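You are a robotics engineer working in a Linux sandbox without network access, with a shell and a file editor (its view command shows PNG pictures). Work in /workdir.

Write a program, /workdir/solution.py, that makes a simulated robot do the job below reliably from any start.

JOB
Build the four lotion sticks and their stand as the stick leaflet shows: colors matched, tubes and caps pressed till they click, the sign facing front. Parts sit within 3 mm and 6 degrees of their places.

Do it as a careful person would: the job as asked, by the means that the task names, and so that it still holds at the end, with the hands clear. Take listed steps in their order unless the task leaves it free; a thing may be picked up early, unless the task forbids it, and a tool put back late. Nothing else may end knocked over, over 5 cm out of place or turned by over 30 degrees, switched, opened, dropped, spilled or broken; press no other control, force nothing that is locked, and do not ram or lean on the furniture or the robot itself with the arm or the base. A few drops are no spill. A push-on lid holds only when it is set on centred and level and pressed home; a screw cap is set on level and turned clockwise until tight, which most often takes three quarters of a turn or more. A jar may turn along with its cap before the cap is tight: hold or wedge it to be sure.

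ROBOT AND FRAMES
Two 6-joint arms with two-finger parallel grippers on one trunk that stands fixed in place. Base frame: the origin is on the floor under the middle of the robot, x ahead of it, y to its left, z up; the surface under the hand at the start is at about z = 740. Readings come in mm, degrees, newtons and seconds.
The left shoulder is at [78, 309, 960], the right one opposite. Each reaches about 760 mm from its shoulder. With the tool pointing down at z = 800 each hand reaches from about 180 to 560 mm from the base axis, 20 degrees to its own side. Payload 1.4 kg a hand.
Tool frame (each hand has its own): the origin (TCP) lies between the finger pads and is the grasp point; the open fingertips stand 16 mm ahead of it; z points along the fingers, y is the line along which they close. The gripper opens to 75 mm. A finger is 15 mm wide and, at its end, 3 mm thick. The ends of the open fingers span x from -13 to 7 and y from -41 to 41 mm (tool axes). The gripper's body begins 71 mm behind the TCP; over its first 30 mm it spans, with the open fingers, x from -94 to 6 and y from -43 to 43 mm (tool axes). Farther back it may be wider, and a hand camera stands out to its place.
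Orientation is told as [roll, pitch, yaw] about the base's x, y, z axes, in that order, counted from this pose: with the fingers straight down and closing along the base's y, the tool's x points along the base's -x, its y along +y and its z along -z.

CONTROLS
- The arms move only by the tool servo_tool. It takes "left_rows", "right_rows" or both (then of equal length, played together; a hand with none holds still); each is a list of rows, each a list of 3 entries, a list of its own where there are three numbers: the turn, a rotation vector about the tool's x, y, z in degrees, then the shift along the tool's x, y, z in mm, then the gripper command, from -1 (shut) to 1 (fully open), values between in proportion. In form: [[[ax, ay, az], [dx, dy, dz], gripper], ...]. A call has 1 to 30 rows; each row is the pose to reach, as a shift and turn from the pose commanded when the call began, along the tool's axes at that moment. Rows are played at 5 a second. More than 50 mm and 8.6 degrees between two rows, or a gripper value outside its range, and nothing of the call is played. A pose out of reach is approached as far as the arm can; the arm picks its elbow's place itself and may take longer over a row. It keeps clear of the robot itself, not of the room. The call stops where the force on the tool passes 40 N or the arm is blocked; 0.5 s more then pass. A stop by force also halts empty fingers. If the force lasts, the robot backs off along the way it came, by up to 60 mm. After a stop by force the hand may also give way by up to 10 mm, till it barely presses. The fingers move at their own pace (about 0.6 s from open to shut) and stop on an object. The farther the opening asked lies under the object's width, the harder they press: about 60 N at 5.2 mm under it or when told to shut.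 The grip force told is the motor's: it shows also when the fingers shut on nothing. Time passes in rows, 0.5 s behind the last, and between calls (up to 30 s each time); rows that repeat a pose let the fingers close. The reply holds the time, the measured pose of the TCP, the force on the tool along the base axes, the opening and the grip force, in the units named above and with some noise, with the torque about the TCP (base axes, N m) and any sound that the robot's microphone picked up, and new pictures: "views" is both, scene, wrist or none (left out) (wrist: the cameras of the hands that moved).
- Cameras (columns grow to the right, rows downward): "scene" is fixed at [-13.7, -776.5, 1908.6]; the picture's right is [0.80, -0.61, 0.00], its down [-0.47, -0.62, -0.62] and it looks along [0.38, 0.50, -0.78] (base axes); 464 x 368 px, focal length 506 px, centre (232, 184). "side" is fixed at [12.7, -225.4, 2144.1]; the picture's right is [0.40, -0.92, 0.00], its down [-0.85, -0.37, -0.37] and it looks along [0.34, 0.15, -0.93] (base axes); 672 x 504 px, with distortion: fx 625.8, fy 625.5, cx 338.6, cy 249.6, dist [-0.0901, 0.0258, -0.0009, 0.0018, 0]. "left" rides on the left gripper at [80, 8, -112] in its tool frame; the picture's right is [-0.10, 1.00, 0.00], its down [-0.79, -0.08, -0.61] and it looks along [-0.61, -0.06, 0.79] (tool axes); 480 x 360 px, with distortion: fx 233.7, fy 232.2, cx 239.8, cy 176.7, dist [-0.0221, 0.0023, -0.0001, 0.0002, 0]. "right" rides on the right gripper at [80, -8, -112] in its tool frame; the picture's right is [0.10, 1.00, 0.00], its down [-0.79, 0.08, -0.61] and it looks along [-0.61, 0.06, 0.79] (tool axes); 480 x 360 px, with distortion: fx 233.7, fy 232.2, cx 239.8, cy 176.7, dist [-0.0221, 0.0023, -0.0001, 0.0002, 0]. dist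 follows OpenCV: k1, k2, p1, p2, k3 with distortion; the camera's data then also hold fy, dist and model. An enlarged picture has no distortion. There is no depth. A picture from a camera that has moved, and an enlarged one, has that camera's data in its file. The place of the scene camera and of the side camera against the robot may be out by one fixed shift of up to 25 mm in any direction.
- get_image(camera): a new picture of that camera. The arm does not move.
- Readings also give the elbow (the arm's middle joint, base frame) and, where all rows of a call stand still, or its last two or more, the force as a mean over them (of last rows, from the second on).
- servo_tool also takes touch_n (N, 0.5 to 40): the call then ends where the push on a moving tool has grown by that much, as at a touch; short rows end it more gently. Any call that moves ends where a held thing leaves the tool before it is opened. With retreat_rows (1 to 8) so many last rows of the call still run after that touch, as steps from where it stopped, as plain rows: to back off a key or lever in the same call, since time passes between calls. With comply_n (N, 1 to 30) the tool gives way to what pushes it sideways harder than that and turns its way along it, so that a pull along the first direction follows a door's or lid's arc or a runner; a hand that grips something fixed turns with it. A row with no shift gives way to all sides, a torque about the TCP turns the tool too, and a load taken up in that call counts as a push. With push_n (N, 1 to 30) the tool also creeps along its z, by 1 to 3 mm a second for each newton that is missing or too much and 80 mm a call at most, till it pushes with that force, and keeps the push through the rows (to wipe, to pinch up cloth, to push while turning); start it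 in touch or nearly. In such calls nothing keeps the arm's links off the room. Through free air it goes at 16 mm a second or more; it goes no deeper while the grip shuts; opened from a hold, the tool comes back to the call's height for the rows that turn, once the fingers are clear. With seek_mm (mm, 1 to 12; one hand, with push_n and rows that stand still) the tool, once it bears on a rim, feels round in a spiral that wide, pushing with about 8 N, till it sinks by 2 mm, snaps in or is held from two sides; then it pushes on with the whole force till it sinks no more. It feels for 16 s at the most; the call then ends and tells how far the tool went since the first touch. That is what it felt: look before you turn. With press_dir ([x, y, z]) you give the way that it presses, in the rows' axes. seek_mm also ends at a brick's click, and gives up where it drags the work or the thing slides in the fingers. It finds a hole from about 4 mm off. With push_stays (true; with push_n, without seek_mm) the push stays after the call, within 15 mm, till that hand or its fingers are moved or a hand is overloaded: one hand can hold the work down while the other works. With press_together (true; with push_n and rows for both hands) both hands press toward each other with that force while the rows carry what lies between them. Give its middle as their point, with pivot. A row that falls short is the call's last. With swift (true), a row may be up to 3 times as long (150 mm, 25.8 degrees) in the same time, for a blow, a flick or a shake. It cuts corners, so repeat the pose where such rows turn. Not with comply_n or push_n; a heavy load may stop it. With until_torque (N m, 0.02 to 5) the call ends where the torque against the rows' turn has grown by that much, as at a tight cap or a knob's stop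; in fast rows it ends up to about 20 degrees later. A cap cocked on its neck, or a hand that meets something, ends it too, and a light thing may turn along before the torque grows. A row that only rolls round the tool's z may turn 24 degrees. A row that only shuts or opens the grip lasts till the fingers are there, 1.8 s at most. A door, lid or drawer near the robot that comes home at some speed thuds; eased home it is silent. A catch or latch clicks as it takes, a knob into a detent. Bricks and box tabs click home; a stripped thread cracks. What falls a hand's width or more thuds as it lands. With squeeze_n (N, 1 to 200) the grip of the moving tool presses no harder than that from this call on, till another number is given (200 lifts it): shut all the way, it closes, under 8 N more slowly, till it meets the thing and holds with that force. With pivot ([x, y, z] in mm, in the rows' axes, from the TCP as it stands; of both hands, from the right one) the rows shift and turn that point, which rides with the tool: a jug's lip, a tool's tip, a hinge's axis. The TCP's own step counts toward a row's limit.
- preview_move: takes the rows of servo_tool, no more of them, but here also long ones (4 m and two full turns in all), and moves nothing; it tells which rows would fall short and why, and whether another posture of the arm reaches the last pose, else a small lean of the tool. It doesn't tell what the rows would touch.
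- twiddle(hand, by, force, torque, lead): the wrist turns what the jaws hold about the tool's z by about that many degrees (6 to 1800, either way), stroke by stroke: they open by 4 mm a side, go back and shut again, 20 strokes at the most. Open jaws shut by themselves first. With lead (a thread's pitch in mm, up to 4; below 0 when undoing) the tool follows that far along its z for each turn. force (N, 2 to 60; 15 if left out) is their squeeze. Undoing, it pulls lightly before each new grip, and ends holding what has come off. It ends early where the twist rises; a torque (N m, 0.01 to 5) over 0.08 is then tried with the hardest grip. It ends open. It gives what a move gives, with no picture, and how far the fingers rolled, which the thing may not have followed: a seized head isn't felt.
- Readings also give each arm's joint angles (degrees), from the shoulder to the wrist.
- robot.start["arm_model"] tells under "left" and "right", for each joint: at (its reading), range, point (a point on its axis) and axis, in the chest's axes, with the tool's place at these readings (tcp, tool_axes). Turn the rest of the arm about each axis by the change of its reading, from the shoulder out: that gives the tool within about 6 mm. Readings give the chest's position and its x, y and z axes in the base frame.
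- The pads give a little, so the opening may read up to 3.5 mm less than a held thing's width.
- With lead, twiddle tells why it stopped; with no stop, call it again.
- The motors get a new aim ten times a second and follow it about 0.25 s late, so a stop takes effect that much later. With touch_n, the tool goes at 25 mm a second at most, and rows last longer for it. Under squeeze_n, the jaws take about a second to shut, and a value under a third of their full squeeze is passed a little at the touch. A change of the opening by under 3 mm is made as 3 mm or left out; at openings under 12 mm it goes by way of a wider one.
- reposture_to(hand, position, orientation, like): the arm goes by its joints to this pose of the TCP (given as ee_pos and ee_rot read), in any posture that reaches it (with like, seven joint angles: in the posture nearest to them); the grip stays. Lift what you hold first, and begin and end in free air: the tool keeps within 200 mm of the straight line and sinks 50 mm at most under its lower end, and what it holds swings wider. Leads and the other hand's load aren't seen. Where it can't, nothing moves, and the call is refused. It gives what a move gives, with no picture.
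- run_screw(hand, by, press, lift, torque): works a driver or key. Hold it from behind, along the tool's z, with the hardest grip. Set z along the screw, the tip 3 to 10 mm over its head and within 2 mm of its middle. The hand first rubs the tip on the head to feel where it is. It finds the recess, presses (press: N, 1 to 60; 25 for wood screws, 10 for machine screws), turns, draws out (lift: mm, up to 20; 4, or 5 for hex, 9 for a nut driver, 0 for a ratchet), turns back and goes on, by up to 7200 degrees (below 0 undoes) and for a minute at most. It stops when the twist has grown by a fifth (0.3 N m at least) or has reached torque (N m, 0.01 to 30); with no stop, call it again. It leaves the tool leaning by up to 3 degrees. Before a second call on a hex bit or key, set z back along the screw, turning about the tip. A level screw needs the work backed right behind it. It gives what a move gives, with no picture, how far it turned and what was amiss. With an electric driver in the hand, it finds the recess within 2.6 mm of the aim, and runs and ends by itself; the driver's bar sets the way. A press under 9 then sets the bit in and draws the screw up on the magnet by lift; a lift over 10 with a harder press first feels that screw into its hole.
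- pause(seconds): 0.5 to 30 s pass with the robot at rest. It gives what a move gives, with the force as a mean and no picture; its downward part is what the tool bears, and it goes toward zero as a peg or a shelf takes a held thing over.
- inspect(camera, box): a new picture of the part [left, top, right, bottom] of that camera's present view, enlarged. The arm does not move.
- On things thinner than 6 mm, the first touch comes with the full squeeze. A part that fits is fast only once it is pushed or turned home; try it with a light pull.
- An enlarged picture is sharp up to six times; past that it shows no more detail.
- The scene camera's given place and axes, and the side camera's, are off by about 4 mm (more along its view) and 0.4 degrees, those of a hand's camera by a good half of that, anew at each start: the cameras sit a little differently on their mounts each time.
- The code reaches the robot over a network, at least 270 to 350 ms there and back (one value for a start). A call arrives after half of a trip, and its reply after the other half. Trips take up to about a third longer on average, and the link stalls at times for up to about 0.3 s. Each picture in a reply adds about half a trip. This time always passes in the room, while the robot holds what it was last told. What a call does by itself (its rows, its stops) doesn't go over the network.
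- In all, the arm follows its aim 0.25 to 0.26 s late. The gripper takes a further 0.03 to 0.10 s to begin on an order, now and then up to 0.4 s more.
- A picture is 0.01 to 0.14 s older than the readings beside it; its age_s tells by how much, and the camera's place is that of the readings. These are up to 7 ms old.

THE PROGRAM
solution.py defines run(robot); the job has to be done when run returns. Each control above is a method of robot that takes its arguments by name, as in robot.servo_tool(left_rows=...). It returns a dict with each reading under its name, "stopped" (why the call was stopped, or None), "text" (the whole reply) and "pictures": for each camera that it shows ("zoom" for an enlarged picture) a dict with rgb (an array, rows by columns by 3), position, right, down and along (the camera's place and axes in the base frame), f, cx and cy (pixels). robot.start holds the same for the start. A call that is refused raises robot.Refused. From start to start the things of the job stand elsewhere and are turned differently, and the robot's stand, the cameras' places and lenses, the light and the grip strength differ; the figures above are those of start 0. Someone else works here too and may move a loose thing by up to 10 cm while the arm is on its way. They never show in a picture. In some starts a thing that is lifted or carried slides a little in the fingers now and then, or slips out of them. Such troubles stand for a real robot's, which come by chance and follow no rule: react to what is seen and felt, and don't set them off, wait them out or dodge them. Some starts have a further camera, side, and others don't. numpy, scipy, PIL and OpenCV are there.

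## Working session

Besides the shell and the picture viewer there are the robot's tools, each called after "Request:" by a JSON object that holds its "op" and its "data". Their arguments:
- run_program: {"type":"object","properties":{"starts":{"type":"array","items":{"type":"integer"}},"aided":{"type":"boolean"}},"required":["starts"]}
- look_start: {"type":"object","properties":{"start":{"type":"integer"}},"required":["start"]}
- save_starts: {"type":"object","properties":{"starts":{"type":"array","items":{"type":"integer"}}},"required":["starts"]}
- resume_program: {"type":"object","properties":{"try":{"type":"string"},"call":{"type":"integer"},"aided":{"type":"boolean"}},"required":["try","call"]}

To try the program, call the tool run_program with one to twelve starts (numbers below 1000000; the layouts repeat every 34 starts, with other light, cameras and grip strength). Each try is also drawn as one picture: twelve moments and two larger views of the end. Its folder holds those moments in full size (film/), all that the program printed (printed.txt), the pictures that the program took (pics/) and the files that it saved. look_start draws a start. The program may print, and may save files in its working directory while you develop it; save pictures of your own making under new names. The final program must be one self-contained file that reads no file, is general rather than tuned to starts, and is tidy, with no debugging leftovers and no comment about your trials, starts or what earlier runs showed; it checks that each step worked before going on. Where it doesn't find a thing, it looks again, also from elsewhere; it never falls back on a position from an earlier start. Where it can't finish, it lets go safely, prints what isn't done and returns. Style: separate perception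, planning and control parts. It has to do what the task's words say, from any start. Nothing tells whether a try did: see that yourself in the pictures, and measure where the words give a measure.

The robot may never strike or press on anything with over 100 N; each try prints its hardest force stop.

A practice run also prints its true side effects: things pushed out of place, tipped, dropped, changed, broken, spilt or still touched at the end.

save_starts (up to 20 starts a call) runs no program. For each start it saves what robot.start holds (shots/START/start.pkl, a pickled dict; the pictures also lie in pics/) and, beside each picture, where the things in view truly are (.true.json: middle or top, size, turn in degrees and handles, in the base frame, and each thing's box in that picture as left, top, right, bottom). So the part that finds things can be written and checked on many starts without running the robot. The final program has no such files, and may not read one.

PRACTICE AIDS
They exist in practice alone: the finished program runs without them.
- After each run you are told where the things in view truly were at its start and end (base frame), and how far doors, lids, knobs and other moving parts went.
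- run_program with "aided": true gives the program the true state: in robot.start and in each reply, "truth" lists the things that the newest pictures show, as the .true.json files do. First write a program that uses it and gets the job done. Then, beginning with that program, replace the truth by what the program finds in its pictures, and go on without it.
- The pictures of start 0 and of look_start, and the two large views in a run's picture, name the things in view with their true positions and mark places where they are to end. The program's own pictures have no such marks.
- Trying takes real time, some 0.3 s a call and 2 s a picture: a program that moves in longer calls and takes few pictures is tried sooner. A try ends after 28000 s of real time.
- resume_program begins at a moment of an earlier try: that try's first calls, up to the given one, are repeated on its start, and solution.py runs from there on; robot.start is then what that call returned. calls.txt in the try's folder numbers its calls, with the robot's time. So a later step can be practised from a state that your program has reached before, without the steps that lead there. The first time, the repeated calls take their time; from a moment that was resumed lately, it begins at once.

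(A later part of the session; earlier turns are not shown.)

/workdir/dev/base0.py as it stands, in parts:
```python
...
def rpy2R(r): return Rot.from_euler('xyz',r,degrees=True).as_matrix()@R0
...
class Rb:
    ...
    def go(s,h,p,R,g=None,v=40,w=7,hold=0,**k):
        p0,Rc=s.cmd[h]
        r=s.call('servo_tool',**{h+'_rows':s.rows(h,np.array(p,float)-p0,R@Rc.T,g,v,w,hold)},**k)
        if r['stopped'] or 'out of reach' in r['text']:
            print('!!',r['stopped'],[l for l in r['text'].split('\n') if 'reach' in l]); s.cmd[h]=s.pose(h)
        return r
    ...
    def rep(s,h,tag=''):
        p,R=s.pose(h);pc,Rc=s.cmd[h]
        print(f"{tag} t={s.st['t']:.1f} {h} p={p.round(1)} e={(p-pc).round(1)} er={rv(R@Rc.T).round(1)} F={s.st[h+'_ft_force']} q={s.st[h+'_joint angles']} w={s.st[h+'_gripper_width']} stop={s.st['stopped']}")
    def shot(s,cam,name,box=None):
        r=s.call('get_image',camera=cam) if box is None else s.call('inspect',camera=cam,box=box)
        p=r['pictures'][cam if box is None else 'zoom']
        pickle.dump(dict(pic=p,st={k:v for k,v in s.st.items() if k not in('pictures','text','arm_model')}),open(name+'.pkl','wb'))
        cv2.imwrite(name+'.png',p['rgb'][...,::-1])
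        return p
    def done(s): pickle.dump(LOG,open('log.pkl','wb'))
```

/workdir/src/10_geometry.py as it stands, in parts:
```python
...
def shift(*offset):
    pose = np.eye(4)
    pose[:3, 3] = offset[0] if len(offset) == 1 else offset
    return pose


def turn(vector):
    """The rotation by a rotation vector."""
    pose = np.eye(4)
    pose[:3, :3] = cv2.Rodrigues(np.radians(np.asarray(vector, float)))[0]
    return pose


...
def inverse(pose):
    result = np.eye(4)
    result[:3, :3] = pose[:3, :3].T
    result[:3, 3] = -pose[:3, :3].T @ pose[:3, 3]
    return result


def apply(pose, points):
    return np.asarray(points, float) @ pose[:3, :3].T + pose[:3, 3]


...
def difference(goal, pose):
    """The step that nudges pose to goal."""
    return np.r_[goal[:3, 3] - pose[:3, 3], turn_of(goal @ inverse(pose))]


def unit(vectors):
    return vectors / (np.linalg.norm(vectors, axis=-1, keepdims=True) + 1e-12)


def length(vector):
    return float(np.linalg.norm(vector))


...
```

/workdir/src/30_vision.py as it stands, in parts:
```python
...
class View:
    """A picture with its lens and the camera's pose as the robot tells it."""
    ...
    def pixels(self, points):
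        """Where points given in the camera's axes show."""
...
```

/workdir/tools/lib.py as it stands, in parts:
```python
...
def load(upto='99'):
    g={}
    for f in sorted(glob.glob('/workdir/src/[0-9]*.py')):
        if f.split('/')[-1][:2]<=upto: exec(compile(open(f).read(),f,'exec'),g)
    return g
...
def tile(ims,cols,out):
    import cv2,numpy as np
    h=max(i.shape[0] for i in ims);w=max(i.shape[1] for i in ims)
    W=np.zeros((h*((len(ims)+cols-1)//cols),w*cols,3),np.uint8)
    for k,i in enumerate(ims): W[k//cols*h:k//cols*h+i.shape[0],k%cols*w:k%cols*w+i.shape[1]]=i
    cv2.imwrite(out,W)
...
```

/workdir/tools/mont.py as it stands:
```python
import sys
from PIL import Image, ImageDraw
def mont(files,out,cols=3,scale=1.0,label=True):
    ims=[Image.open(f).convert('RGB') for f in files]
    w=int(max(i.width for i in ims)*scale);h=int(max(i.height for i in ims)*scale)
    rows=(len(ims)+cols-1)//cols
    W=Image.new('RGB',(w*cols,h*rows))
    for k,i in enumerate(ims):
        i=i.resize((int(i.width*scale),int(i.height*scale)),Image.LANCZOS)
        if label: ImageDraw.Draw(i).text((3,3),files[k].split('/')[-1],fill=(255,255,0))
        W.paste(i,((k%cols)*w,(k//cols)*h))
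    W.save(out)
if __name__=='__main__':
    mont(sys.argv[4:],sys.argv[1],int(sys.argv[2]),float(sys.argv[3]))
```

View /workdir/start0/pics/000_side.png

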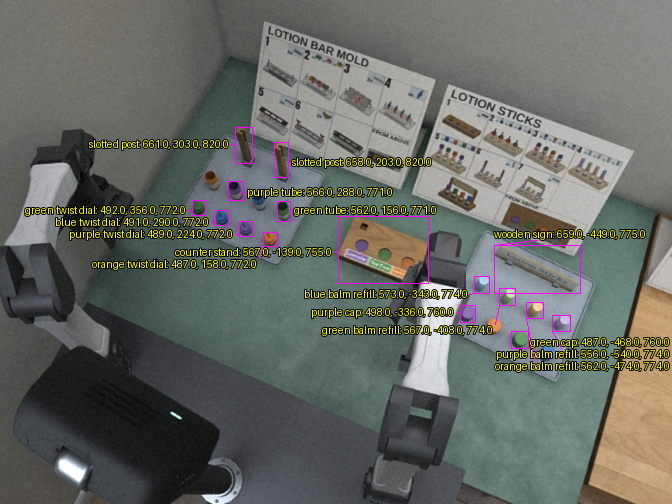

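```bash
cd /workdir && python3 tools/mont.py /tmp/m.png 3 1.0 runs/004_start4/{dial0,dial1z,tube0z,post0,post1z,cap0z,ref0z,sign0,sign1,L0,L5,fing1}.png; cat shots/4/pics/000_scene.true.json | head -c 2500; ls pics
```

```text
{"time_s": 0.0, "things": [{"name": "counter stand", "centre": [484.0, 15.0, 755.0], "size": [260.0, 110.0, 31.0], "yaw": -56.0, "tilt": 0, "foot_top_z": [740.0, 771.0], "box": [192, 160, 276, 233]}, {"name": "purple twist dial", "centre": [467.0, 299.0, 772.0], "size": [30.0, 30.0, 55.0], "yaw": -91.0, "tilt": 0, "foot_top_z": [745.0, 800.0], "box": [225, 126, 234, 142]}, {"name": "purple balm refill", "centre": [547.0, -434.0, 774.0], "size": [23.0, 23.0, 58.0], "yaw": -89.0, "tilt": 0, "foot_top_z": [745.0, 803.0], "box": [251, 316, 263, 341]}, {"name": "green twist dial", "centre": [470.0, 431.0, 772.0], "size": [30.0, 30.0, 55.0], "yaw": -91.0, "tilt": 0, "foot_top_z": [745.0, 800.0], "box": [227, 104, 236, 121]}, {"name": "green balm refill", "centre": [544.0, -302.0, 774.0], "size": [23.0, 23.0, 58.0], "yaw": -89.0, "tilt": 0, "foot_top_z": [745.0, 803.0], "box": [249, 267, 260, 291]}, {"name": "orange twist dial", "centre": [465.0, 233.0, 772.0], "size": [30.0, 30.0, 55.0], "yaw": -91.0, "tilt": 0, "foot_top_z": [745.0, 800.0], "box": [223, 137, 233, 154]}, {"name": "orange balm refill", "centre": [546.0, -368.0, 774.0], "size": [23.0, 23.0, 58.0], "yaw": -89.0, "tilt": 0, "foot_top_z": [745.0, 803.0], "box": [250, 290, 261, 315]}, {"name": "blue twist dial", "centre": [468.0, 365.0, 772.0], "size": [30.0, 30.0, 55.0], "yaw": -91.0, "tilt": 0, "foot_top_z": [745.0, 800.0], "box": [226, 115, 235, 131]}, {"name": "blue balm refill", "centre": [542.0, -236.0, 774.0], "size": [23.0, 23.0, 58.0], "yaw": -89.0, "tilt": 0, "foot_top_z": [745.0, 803.0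], "box": [249, 246, 259, 268]}, {"name": "slotted post", "centre": [639.0, 377.0, 820.0], "size": [16.0, 16.0, 150.0], "yaw": -91.0, "tilt": 0, "foot_top_z": [745.0, 895.0], "box": [279, 86, 287, 125]}, {"name": "slotted post", "centre": [636.0, 277.0, 820.0], "size": [16.0, 16.0, 150.0], "yaw": -91.0, "tilt": 0, "foot_top_z": [745.0, 895.0], "box": [280, 102, 288, 142]}, {"name": "wooden sign", "centre": [640.0, -333.0, 775.0], "size": [198.0, 4.0, 60.0], "yaw": -89.0, "tilt": 0, "foot_top_z": [745.0, 805.0], "box": [292, 248, 305, 337]}, {"name": "purple tube", "centre": [543.0, 363.0, 771.0], "size": [30.0, 30.0, 52.0], "yaw": -91.0, "tilt": 0, "foot_top_z": [745.0, 797.0], "box": [248, 114, 258, 129]}, {"name": "purple cap", "centre": [467.0, -238.0, 760.0], "size": [32.0, 32.0, 30.0], "yaw": -89.0, "tilt": 0, "foot_top_z": [745.0, 775.0], "box": [215, 253, 229, 271]}, {"name": "green tube", "centre": [54
```

View /tmp/m.png

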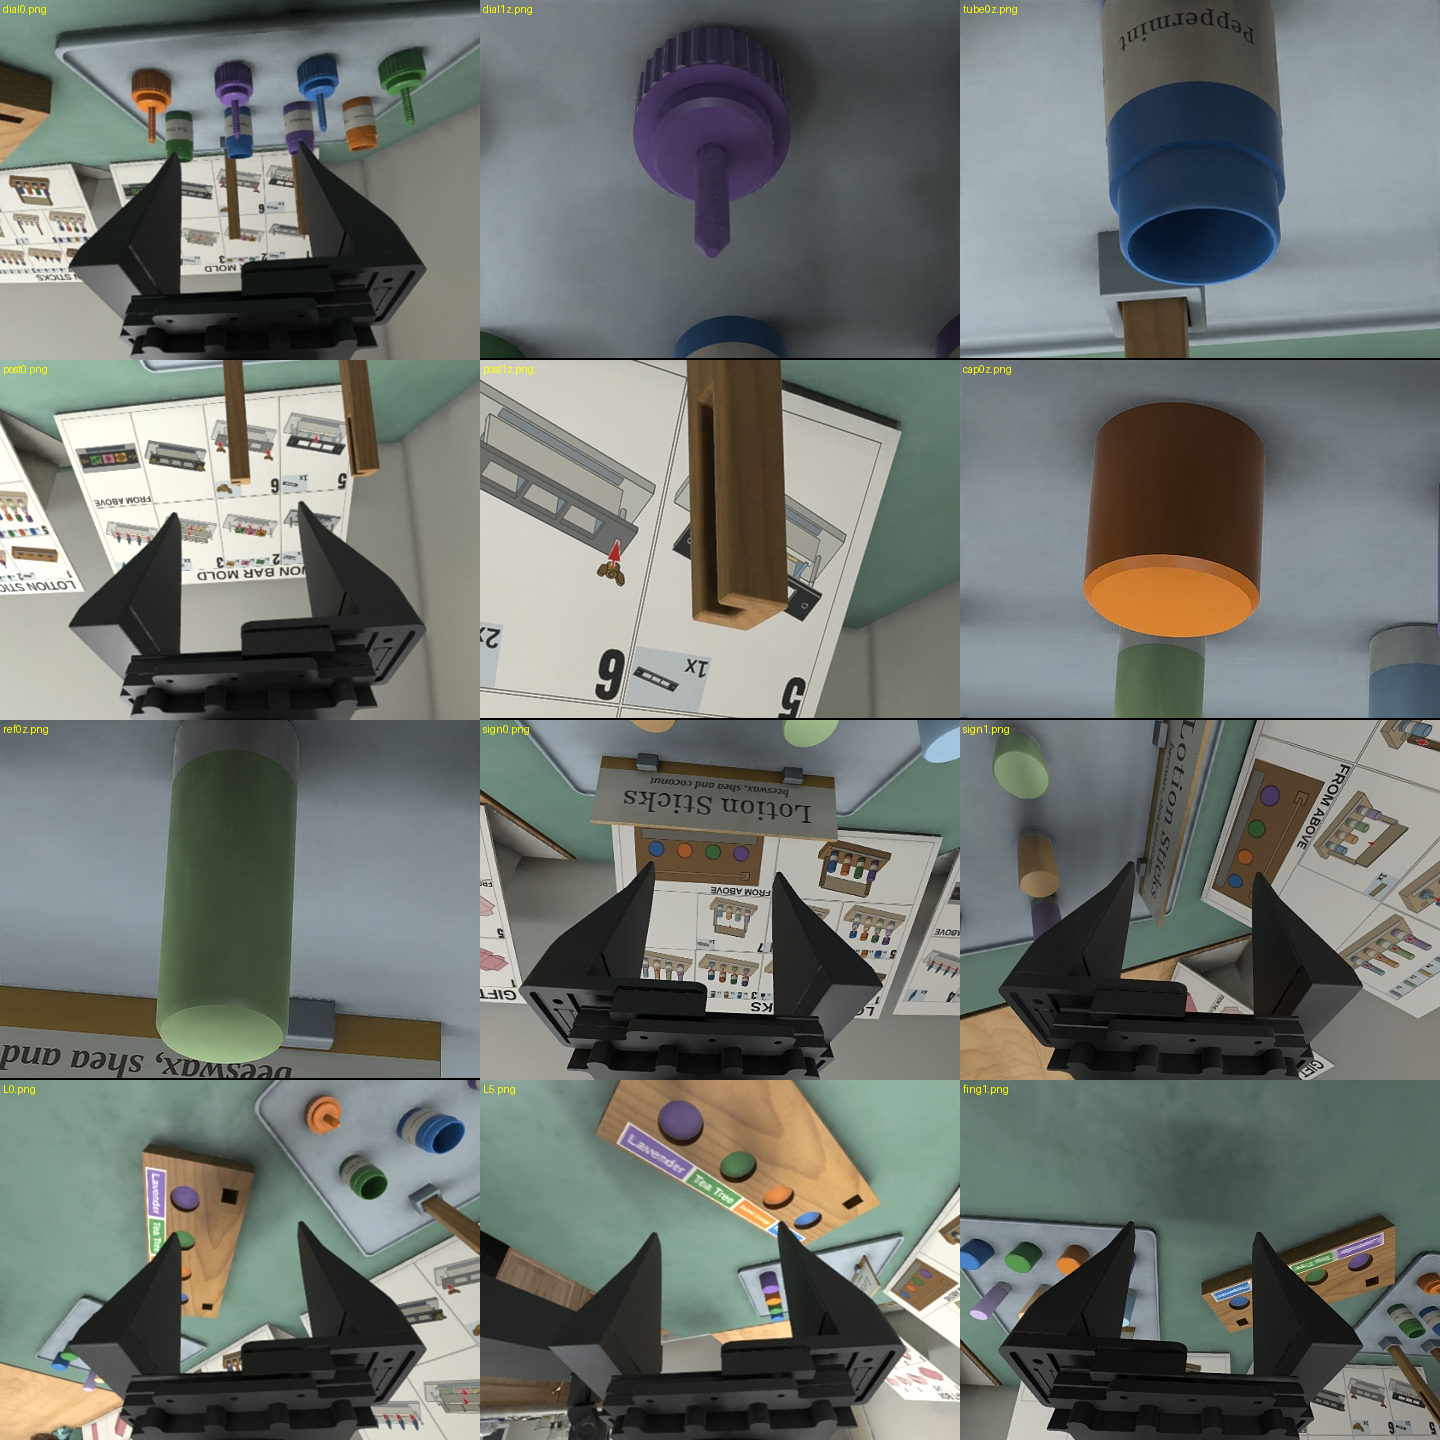

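```bash
cd /workdir && python3 -c "
import pickle,numpy as np
np.set_printoptions(precision=2,suppress=True,linewidth=200)
s=pickle.load(open('shots/4/start.pkl','rb'))
print(s.keys())
for k,v in s['arm_model']['left'].items(): print(k,v)
for k in range(20):
    s=pickle.load(open(f'shots/{k}/start.pkl','rb'))
    m=s['arm_model']
    from scipy.spatial.transform import Rotation as R
    o=[]
    for h in ('left','right'):
        c=s['pictures'][h];Rm=R.from_euler('xyz',s[h+'_ee_rot'],degrees=True).as_matrix()@np.diag([-1,1,-1])
        o.append((Rm.T@(np.array(c['position'])-s[h+'_ee_pos']),Rm.T@c['along'],round(c['f'],1)))
    if k<6: print(k,o,s['chest position'],s['left_ee_pos'],s['right_ee_pos'],s['pictures']['scene']['position'])
"
cat > dev/e3.py <<'E'
def run(robot):
    b=Rb(robot)
    try:
        b.go('right',[300,-100,900],rpy2R([0,0,45]))
        b.go('left',[300,200,960],rpy2R([0,-40,-60]))
        b.go('left',[300,110,985],rpy2R([0,-65,-90]),hold=1); b.rep('left')
        k=0
        for yaw,g in [(0,1),(45,1),(90,1),(90,-1),(135,1),(-45,1),(-60,1)]:
            b.go('right',[300,-100,900],rpy2R([0,0,yaw]),g=g,hold=3); b.rep('right'); b.shot('left',f'H{k}',[110,0,370,195]); k+=1
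        b.go('right',[300,-100,900],rpy2R([0,0,0]))
        b.go('right',[300,-100,800],rpy2R([0,0,0]),hold=1);b.shot('left',f'H{k}',[110,0,370,195]); k+=1
        b.go('right',[300,-100,800],rpy2R([0,0,90]),hold=1);b.shot('left',f'H{k}',[110,0,370,195]); k+=1
        b.go('right',[300,-350,950],rpy2R([0,0,0]))
        b.go('left',[300,200,960],rpy2R([0,-40,-60]))
        b.go('left',[250,150,900],rpy2R([0,0,-60]),hold=1); b.shot('left','base0')
        b.go('left',[250,150,900],rpy2R([0,0,-120]),hold=1); b.shot('left','base1')
        b.go('left',[300,400,900],rpy2R([0,0,90]),hold=1); b.shot('left','wall')
        b.go('left',[300,400,950],rpy2R([0,0,0]))
        b.shot('scene','sc0');b.shot('side','si0')
        # push the stand's near end sideways
        b.go('right',[400,-130,850],rpy2R([0,0,0]),g=-1)
        b.go('right',[470,-160,850],rpy2R([0,0,0]),g=-1)
        b.shot('right','p0')
        b.go('right',[400,-100,850],rpy2R([0,0,0]),g=-1)
        b.go('right',[400,-60,850],rpy2R([0,0,0]),g=-1)
        b.go('right',[400,-60,775],rpy2R([0,0,0]),g=-1,v=20,hold=2);b.rep('right')
        for i in range(9):
            b.go('right',[400+15*(i+1),-60,775],rpy2R([0,0,0]),g=-1,v=5,hold=2);b.rep('right')
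        b.shot('right','p1')
        b.go('right',[500,-60,850],rpy2R([0,0,0]),g=-1)
    finally: b.done()
E
cat dev/base0.py dev/e3.py > solution.py
```

```text
dict_keys(['stopped', 'text', 't', 'left_ee_pos', 'left_ee_rot', 'left_ft_force', 'left_wrist_torque', 'left_gripper_width', 'left_finger_force', 'left_joint angles', 'left_elbow', 'right_ee_pos', 'right_ee_rot', 'right_ft_force', 'right_wrist_torque', 'right_gripper_width', 'right_finger_force', 'right_joint angles', 'right_elbow', 'chest position', 'chest axes', 'pictures', 'arm_model'])
at [-37.8, 3.95, 0.0, 96.62, 79.22, 90.39, -37.47]
range [[-148.0, 173.0], [-88.0, 118.0], [0.0, 0.0], [2.0, 175.0], [-88.0, 88.0], [2.0, 178.0], [-118.0, 118.0]]
point [[60.0, 300.0, -40.9], [75.8, 312.2, 0.0], [75.8, 312.2, 0.0], [90.2, 323.4, 263.4], [289.2, 477.7, 277.4], [320.6, 502.1, 203.5], [289.3, 478.2, 168.1]]
axis [[0.0, 0.0, -1.0], [-0.6129, 0.7902, 0.0], [0.0, 0.0, 0.0], [-0.6129, 0.7902, 0.0], [-0.6129, 0.7902, 0.0], [0.7902, 0.6128, 0.0036], [0.0013, -0.0076, 1.0]]
slides [False, False, False, False, False, False, False]
tcp [245.2, 478.9, 37.2]
tool_axes [[-1.0, -0.0057, 0.0013], [-0.0057, 1.0, 0.0076], [-0.0013, 0.0076, -1.0]]
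0 [(array([  78.95,    7.9 , -112.45]), array([-0.61, -0.06,  0.79]), 233.7), (array([  78.84,   -8.1 , -112.82]), array([-0.61,  0.06,  0.79]), 233.7)] [0.0, -0.1, 959.8] [277.8, 438.8, 964.2] [356.0, -242.8, 966.4] [ -13.7 -776.5 1908.6]
1 [(array([  79.37,    7.17, -112.4 ]), array([-0.61, -0.06,  0.79]), 233.7), (array([  79.34,   -8.84, -113.09]), array([-0.61,  0.06,  0.79]), 233.7)] [-0.0, -0.0, 960.0] [282.7, 434.0, 986.5] [237.1, -491.5, 966.8] [ 271.1 -795.5 1458.8]
2 [(array([  79.87,    6.9 , -112.32]), array([-0.61, -0.06,  0.79]), 233.7), (array([  80.26,   -8.61, -113.31]), array([-0.61,  0.06,  0.79]), 233.7)] [-0.0, 0.0, 960.1] [243.2, 486.1, 965.7] [275.2, -437.9, 964.1] [ 545.4 -726.9 1512.5]
3 [(array([  78.57,    7.16, -112.38]), array([-0.61, -0.06,  0.79]), 233.7), (array([  78.97,   -8.66, -112.88]), array([-0.61,  0.06,  0.79]), 233.7)] [0.1, -0.1, 959.9] [250.1, 472.5, 1000.4] [268.4, -449.2, 991.5] [  96.8  426.6 1680.8]
4 [(array([  79.96,    8.1 , -112.31]), array([-0.61, -0.06,  0.79]), 233.7), (array([  79.87,   -7.4 , -112.64]), array([-0.61,  0.06,  0.79]), 233.7)] [0.1, 0.0, 959.9] [245.0, 479.0, 997.1] [276.3, -445.5, 965.6] [  526.8 -1061.7  1665. ]
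5 [(array([  79.37,    7.16, -112.48]), array([-0.61, -0.06,  0.79]), 233.7), (array([  79.86,   -8.51, -113.33]), array([-0.61,  0.06,  0.79]), 233.7)] [0.1, -0.0, 959.9] [259.3, 463.3, 964.5] [260.9, -458.4, 1020.3] [ 122.2  409.1 1696.1]
```

Request:
{"op": "run_program", "data": {"starts": [4]}}

```text
start 4: the program ran to its end; ended at 92 s after 50 calls; force stops 0; side effects: stick stand is still touched; picture: runs/005_start4/film.png
truly, at the start (base frame, mm): counter stand middle [484.0, 15.0, 755.0], turned -56.0 degrees; purple twist dial middle [467.0, 299.0, 772.0], turned -91.0 degrees; purple balm refill middle [547.0, -434.0, 774.0], turned -89.0 degrees; green twist dial middle [470.0, 431.0, 772.0], turned -91.0 degrees; green balm refill middle [544.0, -302.0, 774.0], turned -89.0 degrees; orange twist dial middle [465.0, 233.0, 772.0], turned -91.0 degrees; orange balm refill middle [546.0, -368.0, 774.0], turned -89.0 degrees; blue twist dial middle [468.0, 365.0, 772.0], turned -91.0 degrees; blue balm refill middle [542.0, -236.0, 774.0], turned -89.0 degrees; slotted post middle [639.0, 377.0, 820.0], turned -91.0 degrees; slotted post middle [636.0, 277.0, 820.0], turned -91.0 degrees; wooden sign middle [640.0, -333.0, 775.0], turned -89.0 degrees; purple tube middle [543.0, 363.0, 771.0], turned -91.0 degrees; purple cap middle [467.0, -238.0, 760.0], turned -89.0 degrees; green tube middle [540.0, 231.0, 771.0], turned -91.0 degrees; green cap middle [471.0, -370.0, 760.0], turned -89.0 degrees
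truly, at the end (base frame, mm): counter stand middle [495.0, 18.0, 755.0], turned -51.0 degrees; purple twist dial middle [467.0, 299.0, 772.0], turned -91.0 degrees; purple balm refill middle [547.0, -434.0, 774.0], turned -89.0 degrees; green twist dial middle [470.0, 431.0, 772.0], turned -91.0 degrees; green balm refill middle [544.0, -302.0, 774.0], turned -89.0 degrees; orange twist dial middle [465.0, 233.0, 772.0], turned -91.0 degrees; orange balm refill middle [546.0, -368.0, 774.0], turned -89.0 degrees; blue twist dial middle [468.0, 365.0, 772.0], turned -91.0 degrees; blue balm refill middle [542.0, -236.0, 774.0], turned -89.0 degrees; slotted post middle [639.0, 377.0, 820.0], turned -91.0 degrees; slotted post middle [636.0, 277.0, 820.0], turned -91.0 degrees; wooden sign middle [640.0, -333.0, 775.0], turned -89.0 degrees; purple tube middle [543.0, 363.0, 771.0], turned -91.0 degrees; purple cap middle [467.0, -238.0, 760.0], turned -89.0 degrees; green tube middle [540.0, 231.0, 771.0], turned -91.0 degrees; green cap middle [471.0, -370.0, 760.0], turned -89.0 degrees
op=None
 t=34.1 right p=[ 299.9 -100.   899.4] e=[-0.1  0.  -0.6] er=[-0.2  0.2  0.7] F=[1.7, 2.1, -0.2] q=[31.8, 11.0, 0.0, 111.1, 58.2, 90.1, 91.1] w=74.7 stop=None
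!! None ['left hand out of reach, approached as far as the arm can: row 6 (row 6: joint 6 at its end (1 is at the shoulder); short by 14.0 mm and 7.0 degrees)']
 t=73.7 right p=[399.3 -58.6 777.3] e=[-0.7  1.4  2.3] er=[ 0.3  0.1 -0.1] F=[0.2, 1.0, 2.4] q=[32.1, 51.0, 0.0, 78.3, 50.7, 89.7, 32.1] w=0.0 stop=None
 t=75.8 right p=[415.  -57.7 776.5] e=[0.  2.3 1.5] er=[ 0.4 -0.1 -0.6] F=[-3.9, -0.9, 0.7] q=[31.1, 53.9, 0.0, 72.9, 52.9, 89.7, 31.7] w=0.0 stop=None
 t=77.9 right p=[430.9 -58.6 776.1] e=[0.9 1.4 1.1] er=[ 0.4 -0.1 -0.6] F=[-4.1, -2.3, 1.0] q=[30.0, 57.1, 0.0, 66.9, 55.7, 89.7, 30.6] w=0.0 stop=None
 t=80.0 right p=[445.6 -57.8 776.2] e=[0.6 2.2 1.2] er=[ 0.4 -0.1 -0.6] F=[-4.7, -2.4, -0.1] q=[29.3, 60.7, 0.0, 59.8, 59.2, 89.7, 29.8] w=0.0 stop=None
 t=82.1 right p=[453.2 -60.8 777.4] e=[-6.8 -0.8  2.4] er=[-0.1  1.6 -0.5] F=[-5.9, -2.7, 1.2] q=[28.4, 64.6, 0.0, 52.1, 64.7, 89.3, 28.9] w=0.0 stop=None
 t=84.2 right p=[460.1 -62.5 779.9] e=[-14.9  -2.5   4.9] er=[-0.6  3.6 -0.4] F=[-9.4, -2.9, 2.7] q=[27.7, 69.9, 0.0, 41.6, 72.0, 88.8, 28.1] w=0.0 stop=None
 t=86.3 right p=[469.4 -63.7 781.7] e=[-20.6  -3.7   6.7] er=[-0.8  4.8 -0.3] F=[-6.9, -0.6, 4.7] q=[27.0, 78.3, 0.0, 24.5, 81.8, 88.5, 27.2] w=0.0 stop=None
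!! None ["right hand out of reach, approached as far as the arm can: row 2 (row 2: the arm can't take that pose from this posture; short by 5.0 mm and 0.0 degrees)"]
 t=87.5 right p=[471.3 -64.8 782.2] e=[0. 0. 0.] er=[0. 0. 0.] F=[-4.9, 0.6, 4.8] q=[26.8, 82.0, 0.0, 17.0, 85.9, 88.4, 27.0] w=0.0 stop=None
!! None ["right hand out of reach, approached as far as the arm can: row 2 (row 2: the arm can't take that pose from this posture; short by 7.0 mm and 0.0 degrees)"]
 t=88.8 right p=[475.3 -64.5 782.4] e=[0. 0. 0.] er=[0. 0. 0.] F=[-1.7, 2.1, 7.9] q=[26.6, 82.2, 0.0, 16.4, 85.4, 88.3, 26.5] w=0.0 stop=None
!! None ["right hand out of reach, approached as far as the arm can: row 2 (row 2: the arm can't take that pose from this posture; short by 7.0 mm and 0.0 degrees)"]
 t=90.1 right p=[474.7 -64.6 782.2] e=[0. 0. 0.] er=[0. 0. 0.] F=[-3.9, 0.1, 5.9] q=[26.5, 83.1, 0.0, 14.7, 86.4, 88.0, 26.5] w=0.0 stop=None
!! None ["right hand out of reach, approached as far as the arm can: row 1 (row 1: the arm can't take that pose from this posture; short by 25.0 mm and 1.0 degrees)"]
```

```bash
cd /workdir && python3 tools/mont.py /tmp/m.png 3 1.0 runs/005_start4/{H0,H1,H2,H3,H4,H5,H7,H8,base0,base1,wall,sc0}.png; head -c 1500 runs/005_start4/printed.txt
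```

```text
 t=8.2 left p=[299.4 111.  982.8] e=[-0.6  1.  -2.2] er=[0.4 0.3 0.5] F=[-2.6, -0.2, -0.9] q=[13.6, -11.6, 0.0, 128.7, 36.0, 28.8, -59.7] w=75.0 stop=None
 t=11.1 right p=[300.1 -99.9 899.3] e=[ 0.1  0.1 -0.7] er=[-0.2  0.2  0.3] F=[1.6, 2.0, 0.1] q=[35.2, 19.1, 0.0, 100.8, 60.4, 90.0, 34.9] w=75.0 stop=None
 t=14.5 right p=[300.7 -99.8 899.4] e=[ 0.7  0.2 -0.6] er=[ 0.1 -0.  -0.4] F=[-0.5, -1.4, -0.1] q=[40.3, 20.7, 0.0, 98.4, 60.8, 89.9, -4.2] w=75.0 stop=None
 t=18.0 right p=[ 299.2 -100.1  899.3] e=[-0.8 -0.1 -0.7] er=[-0.2  0.1 -0.4] F=[1.1, 0.1, -0.3] q=[45.6, 17.8, 0.0, 102.5, 59.8, 90.1, -44.1] w=75.0 stop=None
 t=20.7 right p=[299.9 -99.8 900.1] e=[-0.1  0.2  0.1] er=[-0.1  0.  -0.2] F=[-1.0, -0.1, -0.5] q=[45.5, 17.8, 0.0, 102.3, 60.0, 90.0, -44.3] w=0.0 stop=None
 t=24.1 right p=[ 299.8 -100.1  899.9] e=[-0.2 -0.1 -0.1] er=[ 0.1  0.1 -0.4] F=[-1.4, -2.2, -0.1] q=[47.8, 11.4, 0.0, 110.5, 58.1, 89.9, -86.8] w=74.7 stop=None
 t=31.4 right p=[299.5 -99.9 899.8] e=[-0.5  0.1 -0.2] er=[-0.1  0.1  0.3] F=[2.8, 1.8, -0.6] q=[32.0, 13.1, 0.0, 108.4, 58.6, 90.1, 76.7] w=74.7 stop=None
 t=34.1 right p=[ 299.9 -100.   899.4] e=[-0.1  0.  -0.6] er=[-0.2  0.2  0.7] F=[1.7, 2.1, -0.2] q=[31.8, 11.0, 0.0, 111.1, 58.2, 90.1, 91.1] w=74.7 stop=None
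!! None ['left hand out of reach, approached as far as the arm can: row 6 (row 6: joint 6 at its end (1 is at the shoulder); short by 14.0 mm and 7.0 degrees)']
 t=73.7 right p=[399.3 -58.6 777.3] e=[-0.7  1.4  2.3] er=[ 0.3  0.1 -0.1] F=
```

View /tmp/m.png

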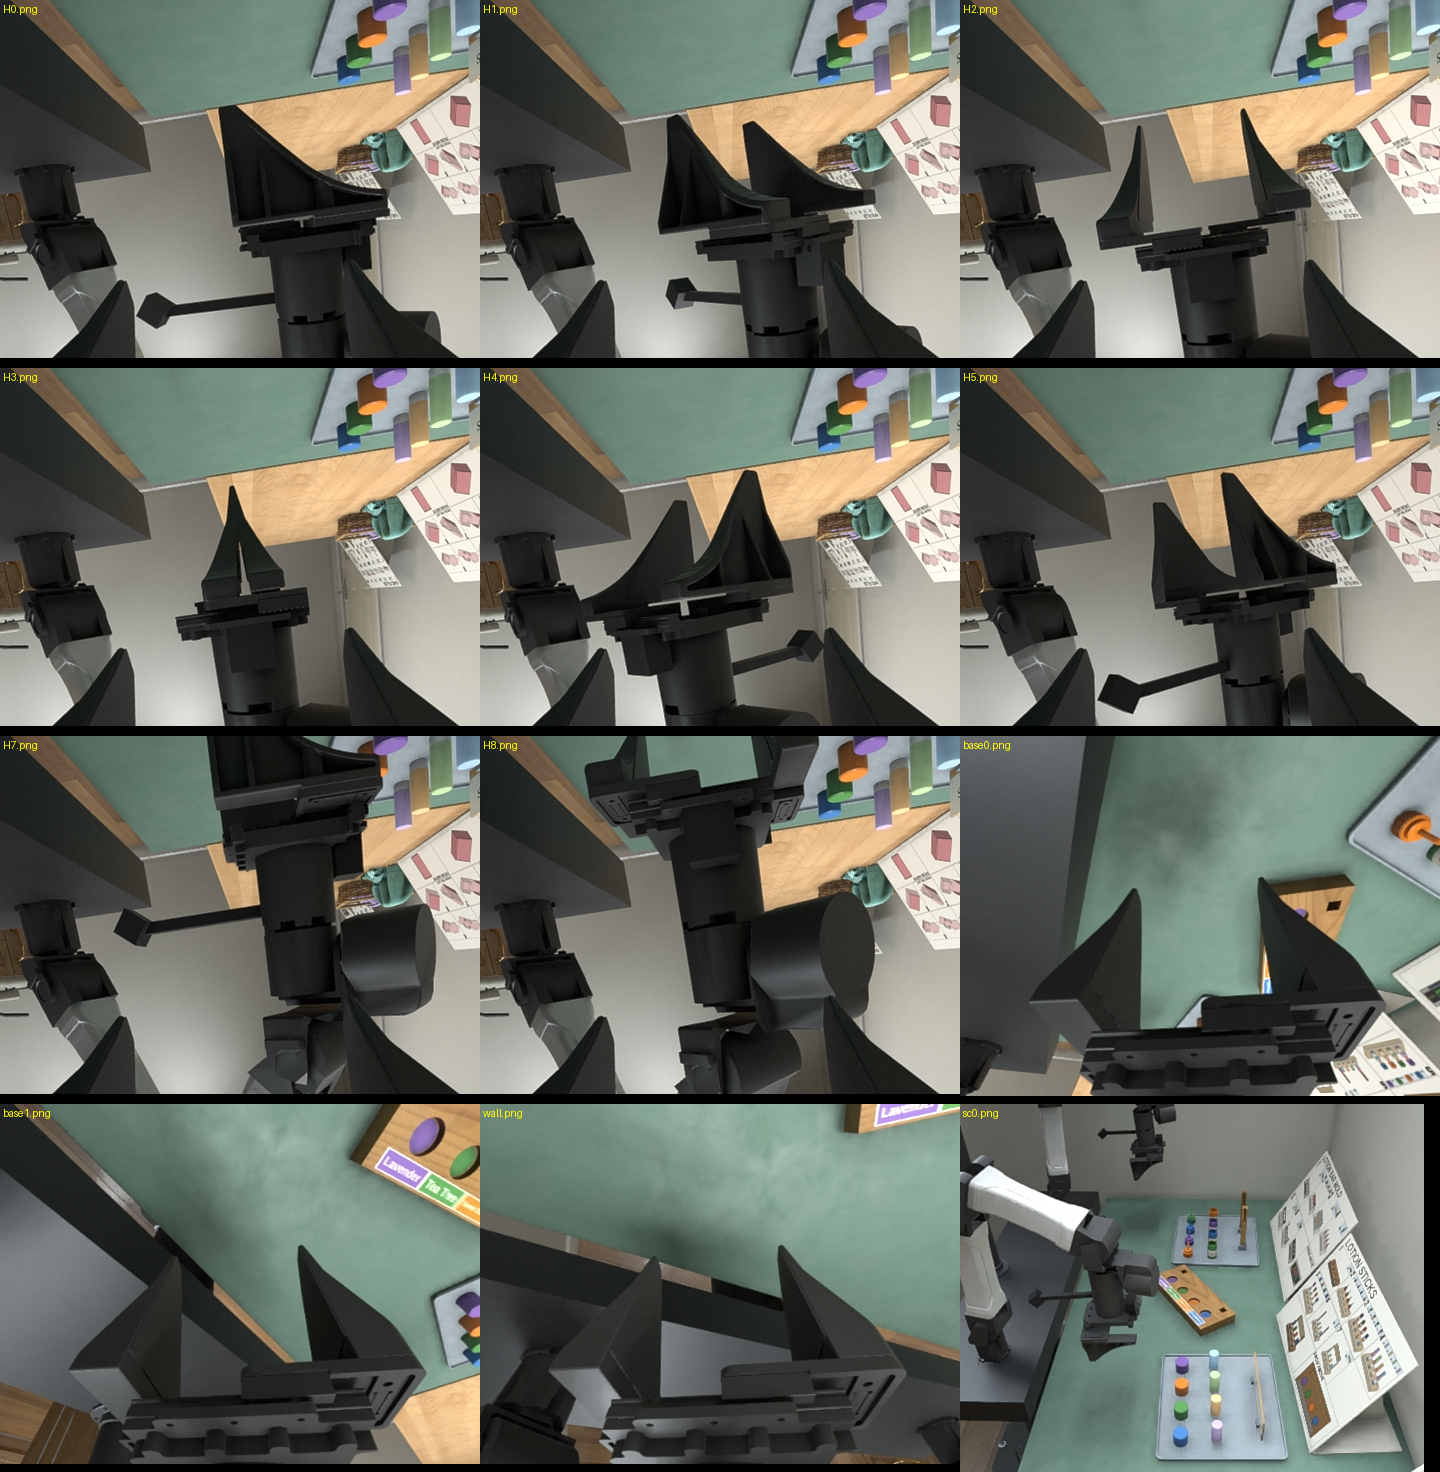

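```bash
cd /workdir && cat > src/15_kinematics.py <<'E'


# ======================================================================================
# Kinematics
# ======================================================================================

DOWN = np.diag([-1.0, 1.0, -1.0, 1.0])
JOINTS = [0, 1, 3, 4, 5, 6]


def tool_pose(position, heading, tilt=0.0, roll=0.0):
    """Fingers down, then tilted forward towards the heading, then rolled about themselves."""
    return shift(position) @ turn(Z * heading) @ turn(-Y * tilt) @ turn(Z * roll) @ DOWN


class Chain:
    """The joints of one arm."""

    def __init__(self, model, chest):
        self.rest = np.array(model["at"], float)[JOINTS]
        self.limits = np.array(model["range"], float)[JOINTS]
        self.points = apply(chest, np.array(model["point"], float)[JOINTS])
        self.axes = unit(np.array(model["axis"], float)[JOINTS] @ chest[:3, :3].T)
        tool = shift(model["tcp"])
        tool[:3, :3] = Rotation.from_matrix(np.array(model["tool_axes"]).T).as_matrix()
        self.tool = chest @ tool
        self.foot = self.points[0]

    def forward(self, angles):
        """The tool's pose, and the axis and a point of each joint."""
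        pose, axes, points = np.eye(4), np.zeros((6, 3)), np.zeros((6, 3))
        for k, (axis, point) in enumerate(zip(self.axes, self.points)):
            axes[k], points[k] = pose[:3, :3] @ axis, pose[:3, :3] @ point + pose[:3, 3]
            joint = turn(axis * (angles[k] - self.rest[k]))
            joint[:3, 3] = point - joint[:3, :3] @ point
            pose = pose @ joint
        return pose @ self.tool, axes, points

    def jacobian(self, angles, at):
        """How a point that rides with the tool shifts and turns for a degree of each joint."""
        _, axes, points = self.forward(angles)
        return np.vstack([np.radians(np.cross(axes, at - points)).T, axes.T])

    def solve(self, goal, angles):
        """The joint angles near `angles` that reach a pose, or None."""
        angles, scale = np.array(angles, float), np.array([1, 1, 1, 3, 3, 3])
        for _ in range(25):
            pose, axes, points = self.forward(angles)
            error = difference(goal, pose) * scale
            if length(error) < 0.05:
                return angles
            slopes = np.vstack([np.radians(np.cross(axes, pose[:3, 3] - points)).T, 3 * axes.T])
            step = np.linalg.solve(slopes.T @ slopes + 0.01 * np.eye(6), slopes.T @ error)
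            angles = np.clip(angles + step * min(1, 35 / abs(step).max()), *self.limits.T)
        return None

    def slack(self, angles):
        """How far the joints are from their ends and the elbow from being stretched."""
        return min((angles - self.limits[:, 0]).min(), (self.limits[:, 1] - angles).min(), (angles[2] - 18) / 2)
E
cat > /tmp/t3.py <<'E'
import sys;sys.path.insert(0,'/workdir/tools')
from lib import *
g=load();globals().update(g)
np.set_printoptions(precision=2,suppress=True,linewidth=200)
s=pickle.load(open('shots/4/start.pkl','rb'))
ch=Chain(s['arm_model']['right'],shift(s['chest position']))
L=pickle.load(open('runs/005_start4/log.pkl','rb'))
xs=[400,415,430,445,460,475,490]
i0=[i for i,l in enumerate(L) if abs(l[2].get('t',0)-73.7)<.06][0]
for x,l in zip(xs,L[i0:]):
    r=l[2];q=np.array(r['right_joint angles'])[JOINTS]
    qc=ch.solve(tool_pose([x,-60,775],0),q)
    J=ch.jacobian(q,np.array(r['right_ee_pos']));J[:3]*=180/np.pi/1000
    tau=J.T@np.r_[r['right_ft_force'],r['right_wrist_torque']]
    print(x,'dq',q-qc,'tau',tau,'kp',tau/np.radians(q-qc))
print(L[i0+4][2]['text'])
t=time.time()
for k in range(100): ch.solve(tool_pose([400,-60,775],0),ch.rest)
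print((time.time()-t)/100)
for tilt,roll,z in[(0,0,790),(10,0,790),(15,0,790),(20,0,790),(30,0,790),(0,90,790),(10,90,790),(20,90,790),(30,90,790),(0,105,790),(0,0,880),(10,0,880),(20,0,880),(30,0,880),(40,0,880),(50,0,880),(10,90,880),(0,90,880),(20,90,880),(0,0,920),(10,0,920),(30,0,920),(40,0,920)]:
    q=ch.rest;o={}
    for d in range(350,760,5):
        q=ch.solve(tool_pose([60+d,-300,z],0,tilt,roll),q)
        if q is None: break
        for m in(0,4,8):
            if ch.slack(q)>=m:o[m]=d
    print(tilt,roll,z,o)
E
python3 /tmp/t3.py
```

```text
400 dq [ 0.09 -0.21 -0.11  0.32 -0.3   0.09] tau [ 0.31 -1.07 -0.7  -0.07 -0.23  0.02] kp [196.35 295.05 375.05 -13.4   43.98  15.14]
415 dq [ 0.07 -0.17 -0.03 -0.1  -0.3   0.67] tau [ 0.61  0.38  1.13  0.91 -0.23 -0.02] kp [  497.04  -129.46 -2301.76  -533.43    44.16    -1.85]
430 dq [-0.1  -0.1   0.02 -0.21 -0.3   0.5 ] tau [ 0.12  0.41  1.31  1.13 -0.05 -0.08] kp [ -64.39 -228.25 3997.12 -308.1     9.5    -9.75]
445 dq [ 0.07 -0.02 -0.24 -0.04 -0.3   0.57] tau [ 0.21  0.97  1.63  1.22 -0.05 -0.11] kp [  167.99 -3312.53  -383.81 -1874.95    10.13   -10.63]
460 dq [ 0.   -0.21  0.09  1.52 -0.7   0.51] tau [ 0.33  0.59  1.61  1.54 -0.03 -0.1 ] kp [4849.59 -161.12 1016.03   57.81    2.24  -11.45]
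475 dq [ 0.09 -0.08 -0.16  3.74 -1.2   0.49] tau [ 1.05  0.52  2.07  2.41 -0.31 -0.11] kp [ 647.72 -363.89 -759.98   36.95   14.58  -12.87]
490 dq [ 0.14 -0.56  0.58  4.57 -1.5   0.35] tau [ 1.38 -1.04  0.52  1.73 -0.52 -0.03] kp [555.91 107.02  50.8   21.69  20.03  -5.25]
t: 82.1
left_ee_pos: [301.3, 399.3, 950.7]
left_ee_rot: [0.4, 0.0, -0.6]
left_ft_force: [-1.3, -0.3, -0.8]
left_mean force: [-0.65, -0.41, -0.09]
left_wrist_torque: [-0.03, -0.06, 0.02]
left_gripper_width: 75.0
left_finger_force: 0.0
left_joint angles: [-18.9, 6.8, 0.0, 104.1, 69.0, 90.4, -19.5]
left_elbow: [108.1, 317.0, 1221.9]
right_ee_pos: [453.2, -60.8, 777.4]
right_ee_rot: [-0.1, 1.6, -0.5]
right_ft_force: [-5.9, -2.7, 1.2]
right_mean force: [-8.48, -2.84, 1.54]
right_wrist_torque: [-0.03, -0.09, -0.02]
right_gripper_width: 0.0
right_finger_force: 44.9
right_joint angles: [28.4, 64.6, 0.0, 52.1, 64.7, 89.3, 28.9]
right_elbow: [287.1, -177.1, 1073.1]
right joints allow a turn about the tool's z of: [90.0, -150.0]
chest position: [0.0, 0.0, 959.9]
chest axes: [[1.0, 0.0, 0.0001], [0.0, 1.0, 0.0], [-0.0001, 0.0, 1.0]]
0.0009990072250366212
0 0 790 {0: 485, 4: 480, 8: 475}
10 0 790 {0: 525, 4: 525, 8: 520}
15 0 790 {0: 550, 4: 545, 8: 540}
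20 0 790 {0: 570, 4: 565, 8: 560}
30 0 790 {0: 610, 4: 610, 8: 605}
0 90 790 {0: 525, 4: 525, 8: 520}
10 90 790 {0: 570, 4: 565, 8: 560}
20 90 790 {0: 610, 4: 610, 8: 605}
30 90 790 {0: 650, 4: 650, 8: 645}
0 105 790 {0: 540, 4: 535, 8: 530}
0 0 880 {0: 460, 4: 455, 8: 445}
10 0 880 {0: 505, 4: 500, 8: 495}
20 0 880 {0: 550, 4: 545, 8: 540}
30 0 880 {0: 595, 4: 590, 8: 585}
40 0 880 {0: 635, 4: 635, 8: 630}
50 0 880 {0: 680, 4: 675, 8: 670}
10 90 880 {0: 550, 4: 545, 8: 540}
0 90 880 {0: 505, 4: 500, 8: 490}
20 90 880 {0: 595, 4: 590, 8: 585}
0 0 920 {0: 440, 4: 430, 8: 415}
10 0 920 {0: 490, 4: 485, 8: 480}
30 0 920 {0: 580, 4: 575, 8: 570}
40 0 920 {0: 625, 4: 620, 8: 615}
```

```bash
cd /workdir && cat > /tmp/t4.py <<'E'
import sys;sys.path.insert(0,'/workdir/tools')
from lib import *
g=load();globals().update(g)
np.set_printoptions(precision=2,suppress=True,linewidth=200)
def tool(st,h):
    T=shift(st[h+'_ee_pos']);T[:3,:3]=Rotation.from_euler('xyz',st[h+'_ee_rot'],degrees=True).as_matrix()@DOWN[:3,:3];return T
FIN=[(16,-6,4,3),(0,-15,6,5),(-15,-30,6,9),(-30,-52,6,17),(-45,-92,6,27),(-57,-92,6,27)]
exec(open('/tmp/fin.py').read())
def wire(im,v,T,w,sc):
    for s in(-1,1):
        R=np.array([[(x1,s*w/2,z),(x1,s*(w/2+t),z),(x0,s*(w/2+t),z),(x0,s*w/2,z)] for z,x0,x1,t in FIN],float)
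        P=((v.pixels(apply(T,R))+.5)*sc-.5)*16
        for r in P: cv2.polylines(im,[r.astype(np.int32)],True,(0,255,255),1,cv2.LINE_AA,4)
        for k in range(4): cv2.polylines(im,[P[:,k].astype(np.int32)],False,(0,0,255),1,cv2.LINE_AA,4)
ims=[]
def pic(v,sc): return cv2.resize((255*(v.rgb/255)**.55).astype(np.uint8)[...,::-1],None,fx=sc,fy=sc,interpolation=cv2.INTER_CUBIC).copy()
for f in['004_start4/fing1','004_start38/fing-0.2']:
    d=pickle.load(open(f'runs/{f}.pkl','rb'));v=View(d['pic']);im=pic(v,1.6)
    wire(im,v,inverse(v.pose)@tool(d['st'],'right'),d['st']['right_gripper_width'],1.6);ims.append(im)
from scipy.optimize import least_squares
obs={'H2':([(0,-37.5,16),(0,37.5,16)],[(179,126),(284,109)])}
D=None
for f in['H2','H0','H3','H4']:
    d=pickle.load(open(f'runs/005_start4/{f}.pkl','rb'));v=View(d['pic']);im=pic(v,1.6)
    s=pickle.load(open('shots/4/start.pkl','rb'));cl=Chain(s['arm_model']['left'],shift(s['chest position']))
    q=np.array(d['st']['left_joint angles'])[JOINTS]
    cam=cl.forward(q+[0,0,0,-4,0,0])[0]@inverse(cl.forward(q)[0])@v.pose
    T=inverse(cam)@tool(d['st'],'right')
    if D is None:
        r=least_squares(lambda x:np.r_[(v.pixels(apply(shift(x)@T,[(0,37.5,16),(0,-37.5,16)]))-[(179,126),(284,109)]).ravel(),x*.01],np.zeros(3));D=shift(r.x);print(r.x,r.fun)
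    wire(im,v,D@T,d['st']['right_gripper_width'],1.6);ims.append(im)
tile(ims,2,'/tmp/m.png')
E
echo "" > /tmp/fin.py; python3 /tmp/t4.py
```

```text
[ 14.47   7.47 -21.05] [ 0.14  0.73 -0.14 -0.72  0.14  0.07 -0.21]
```

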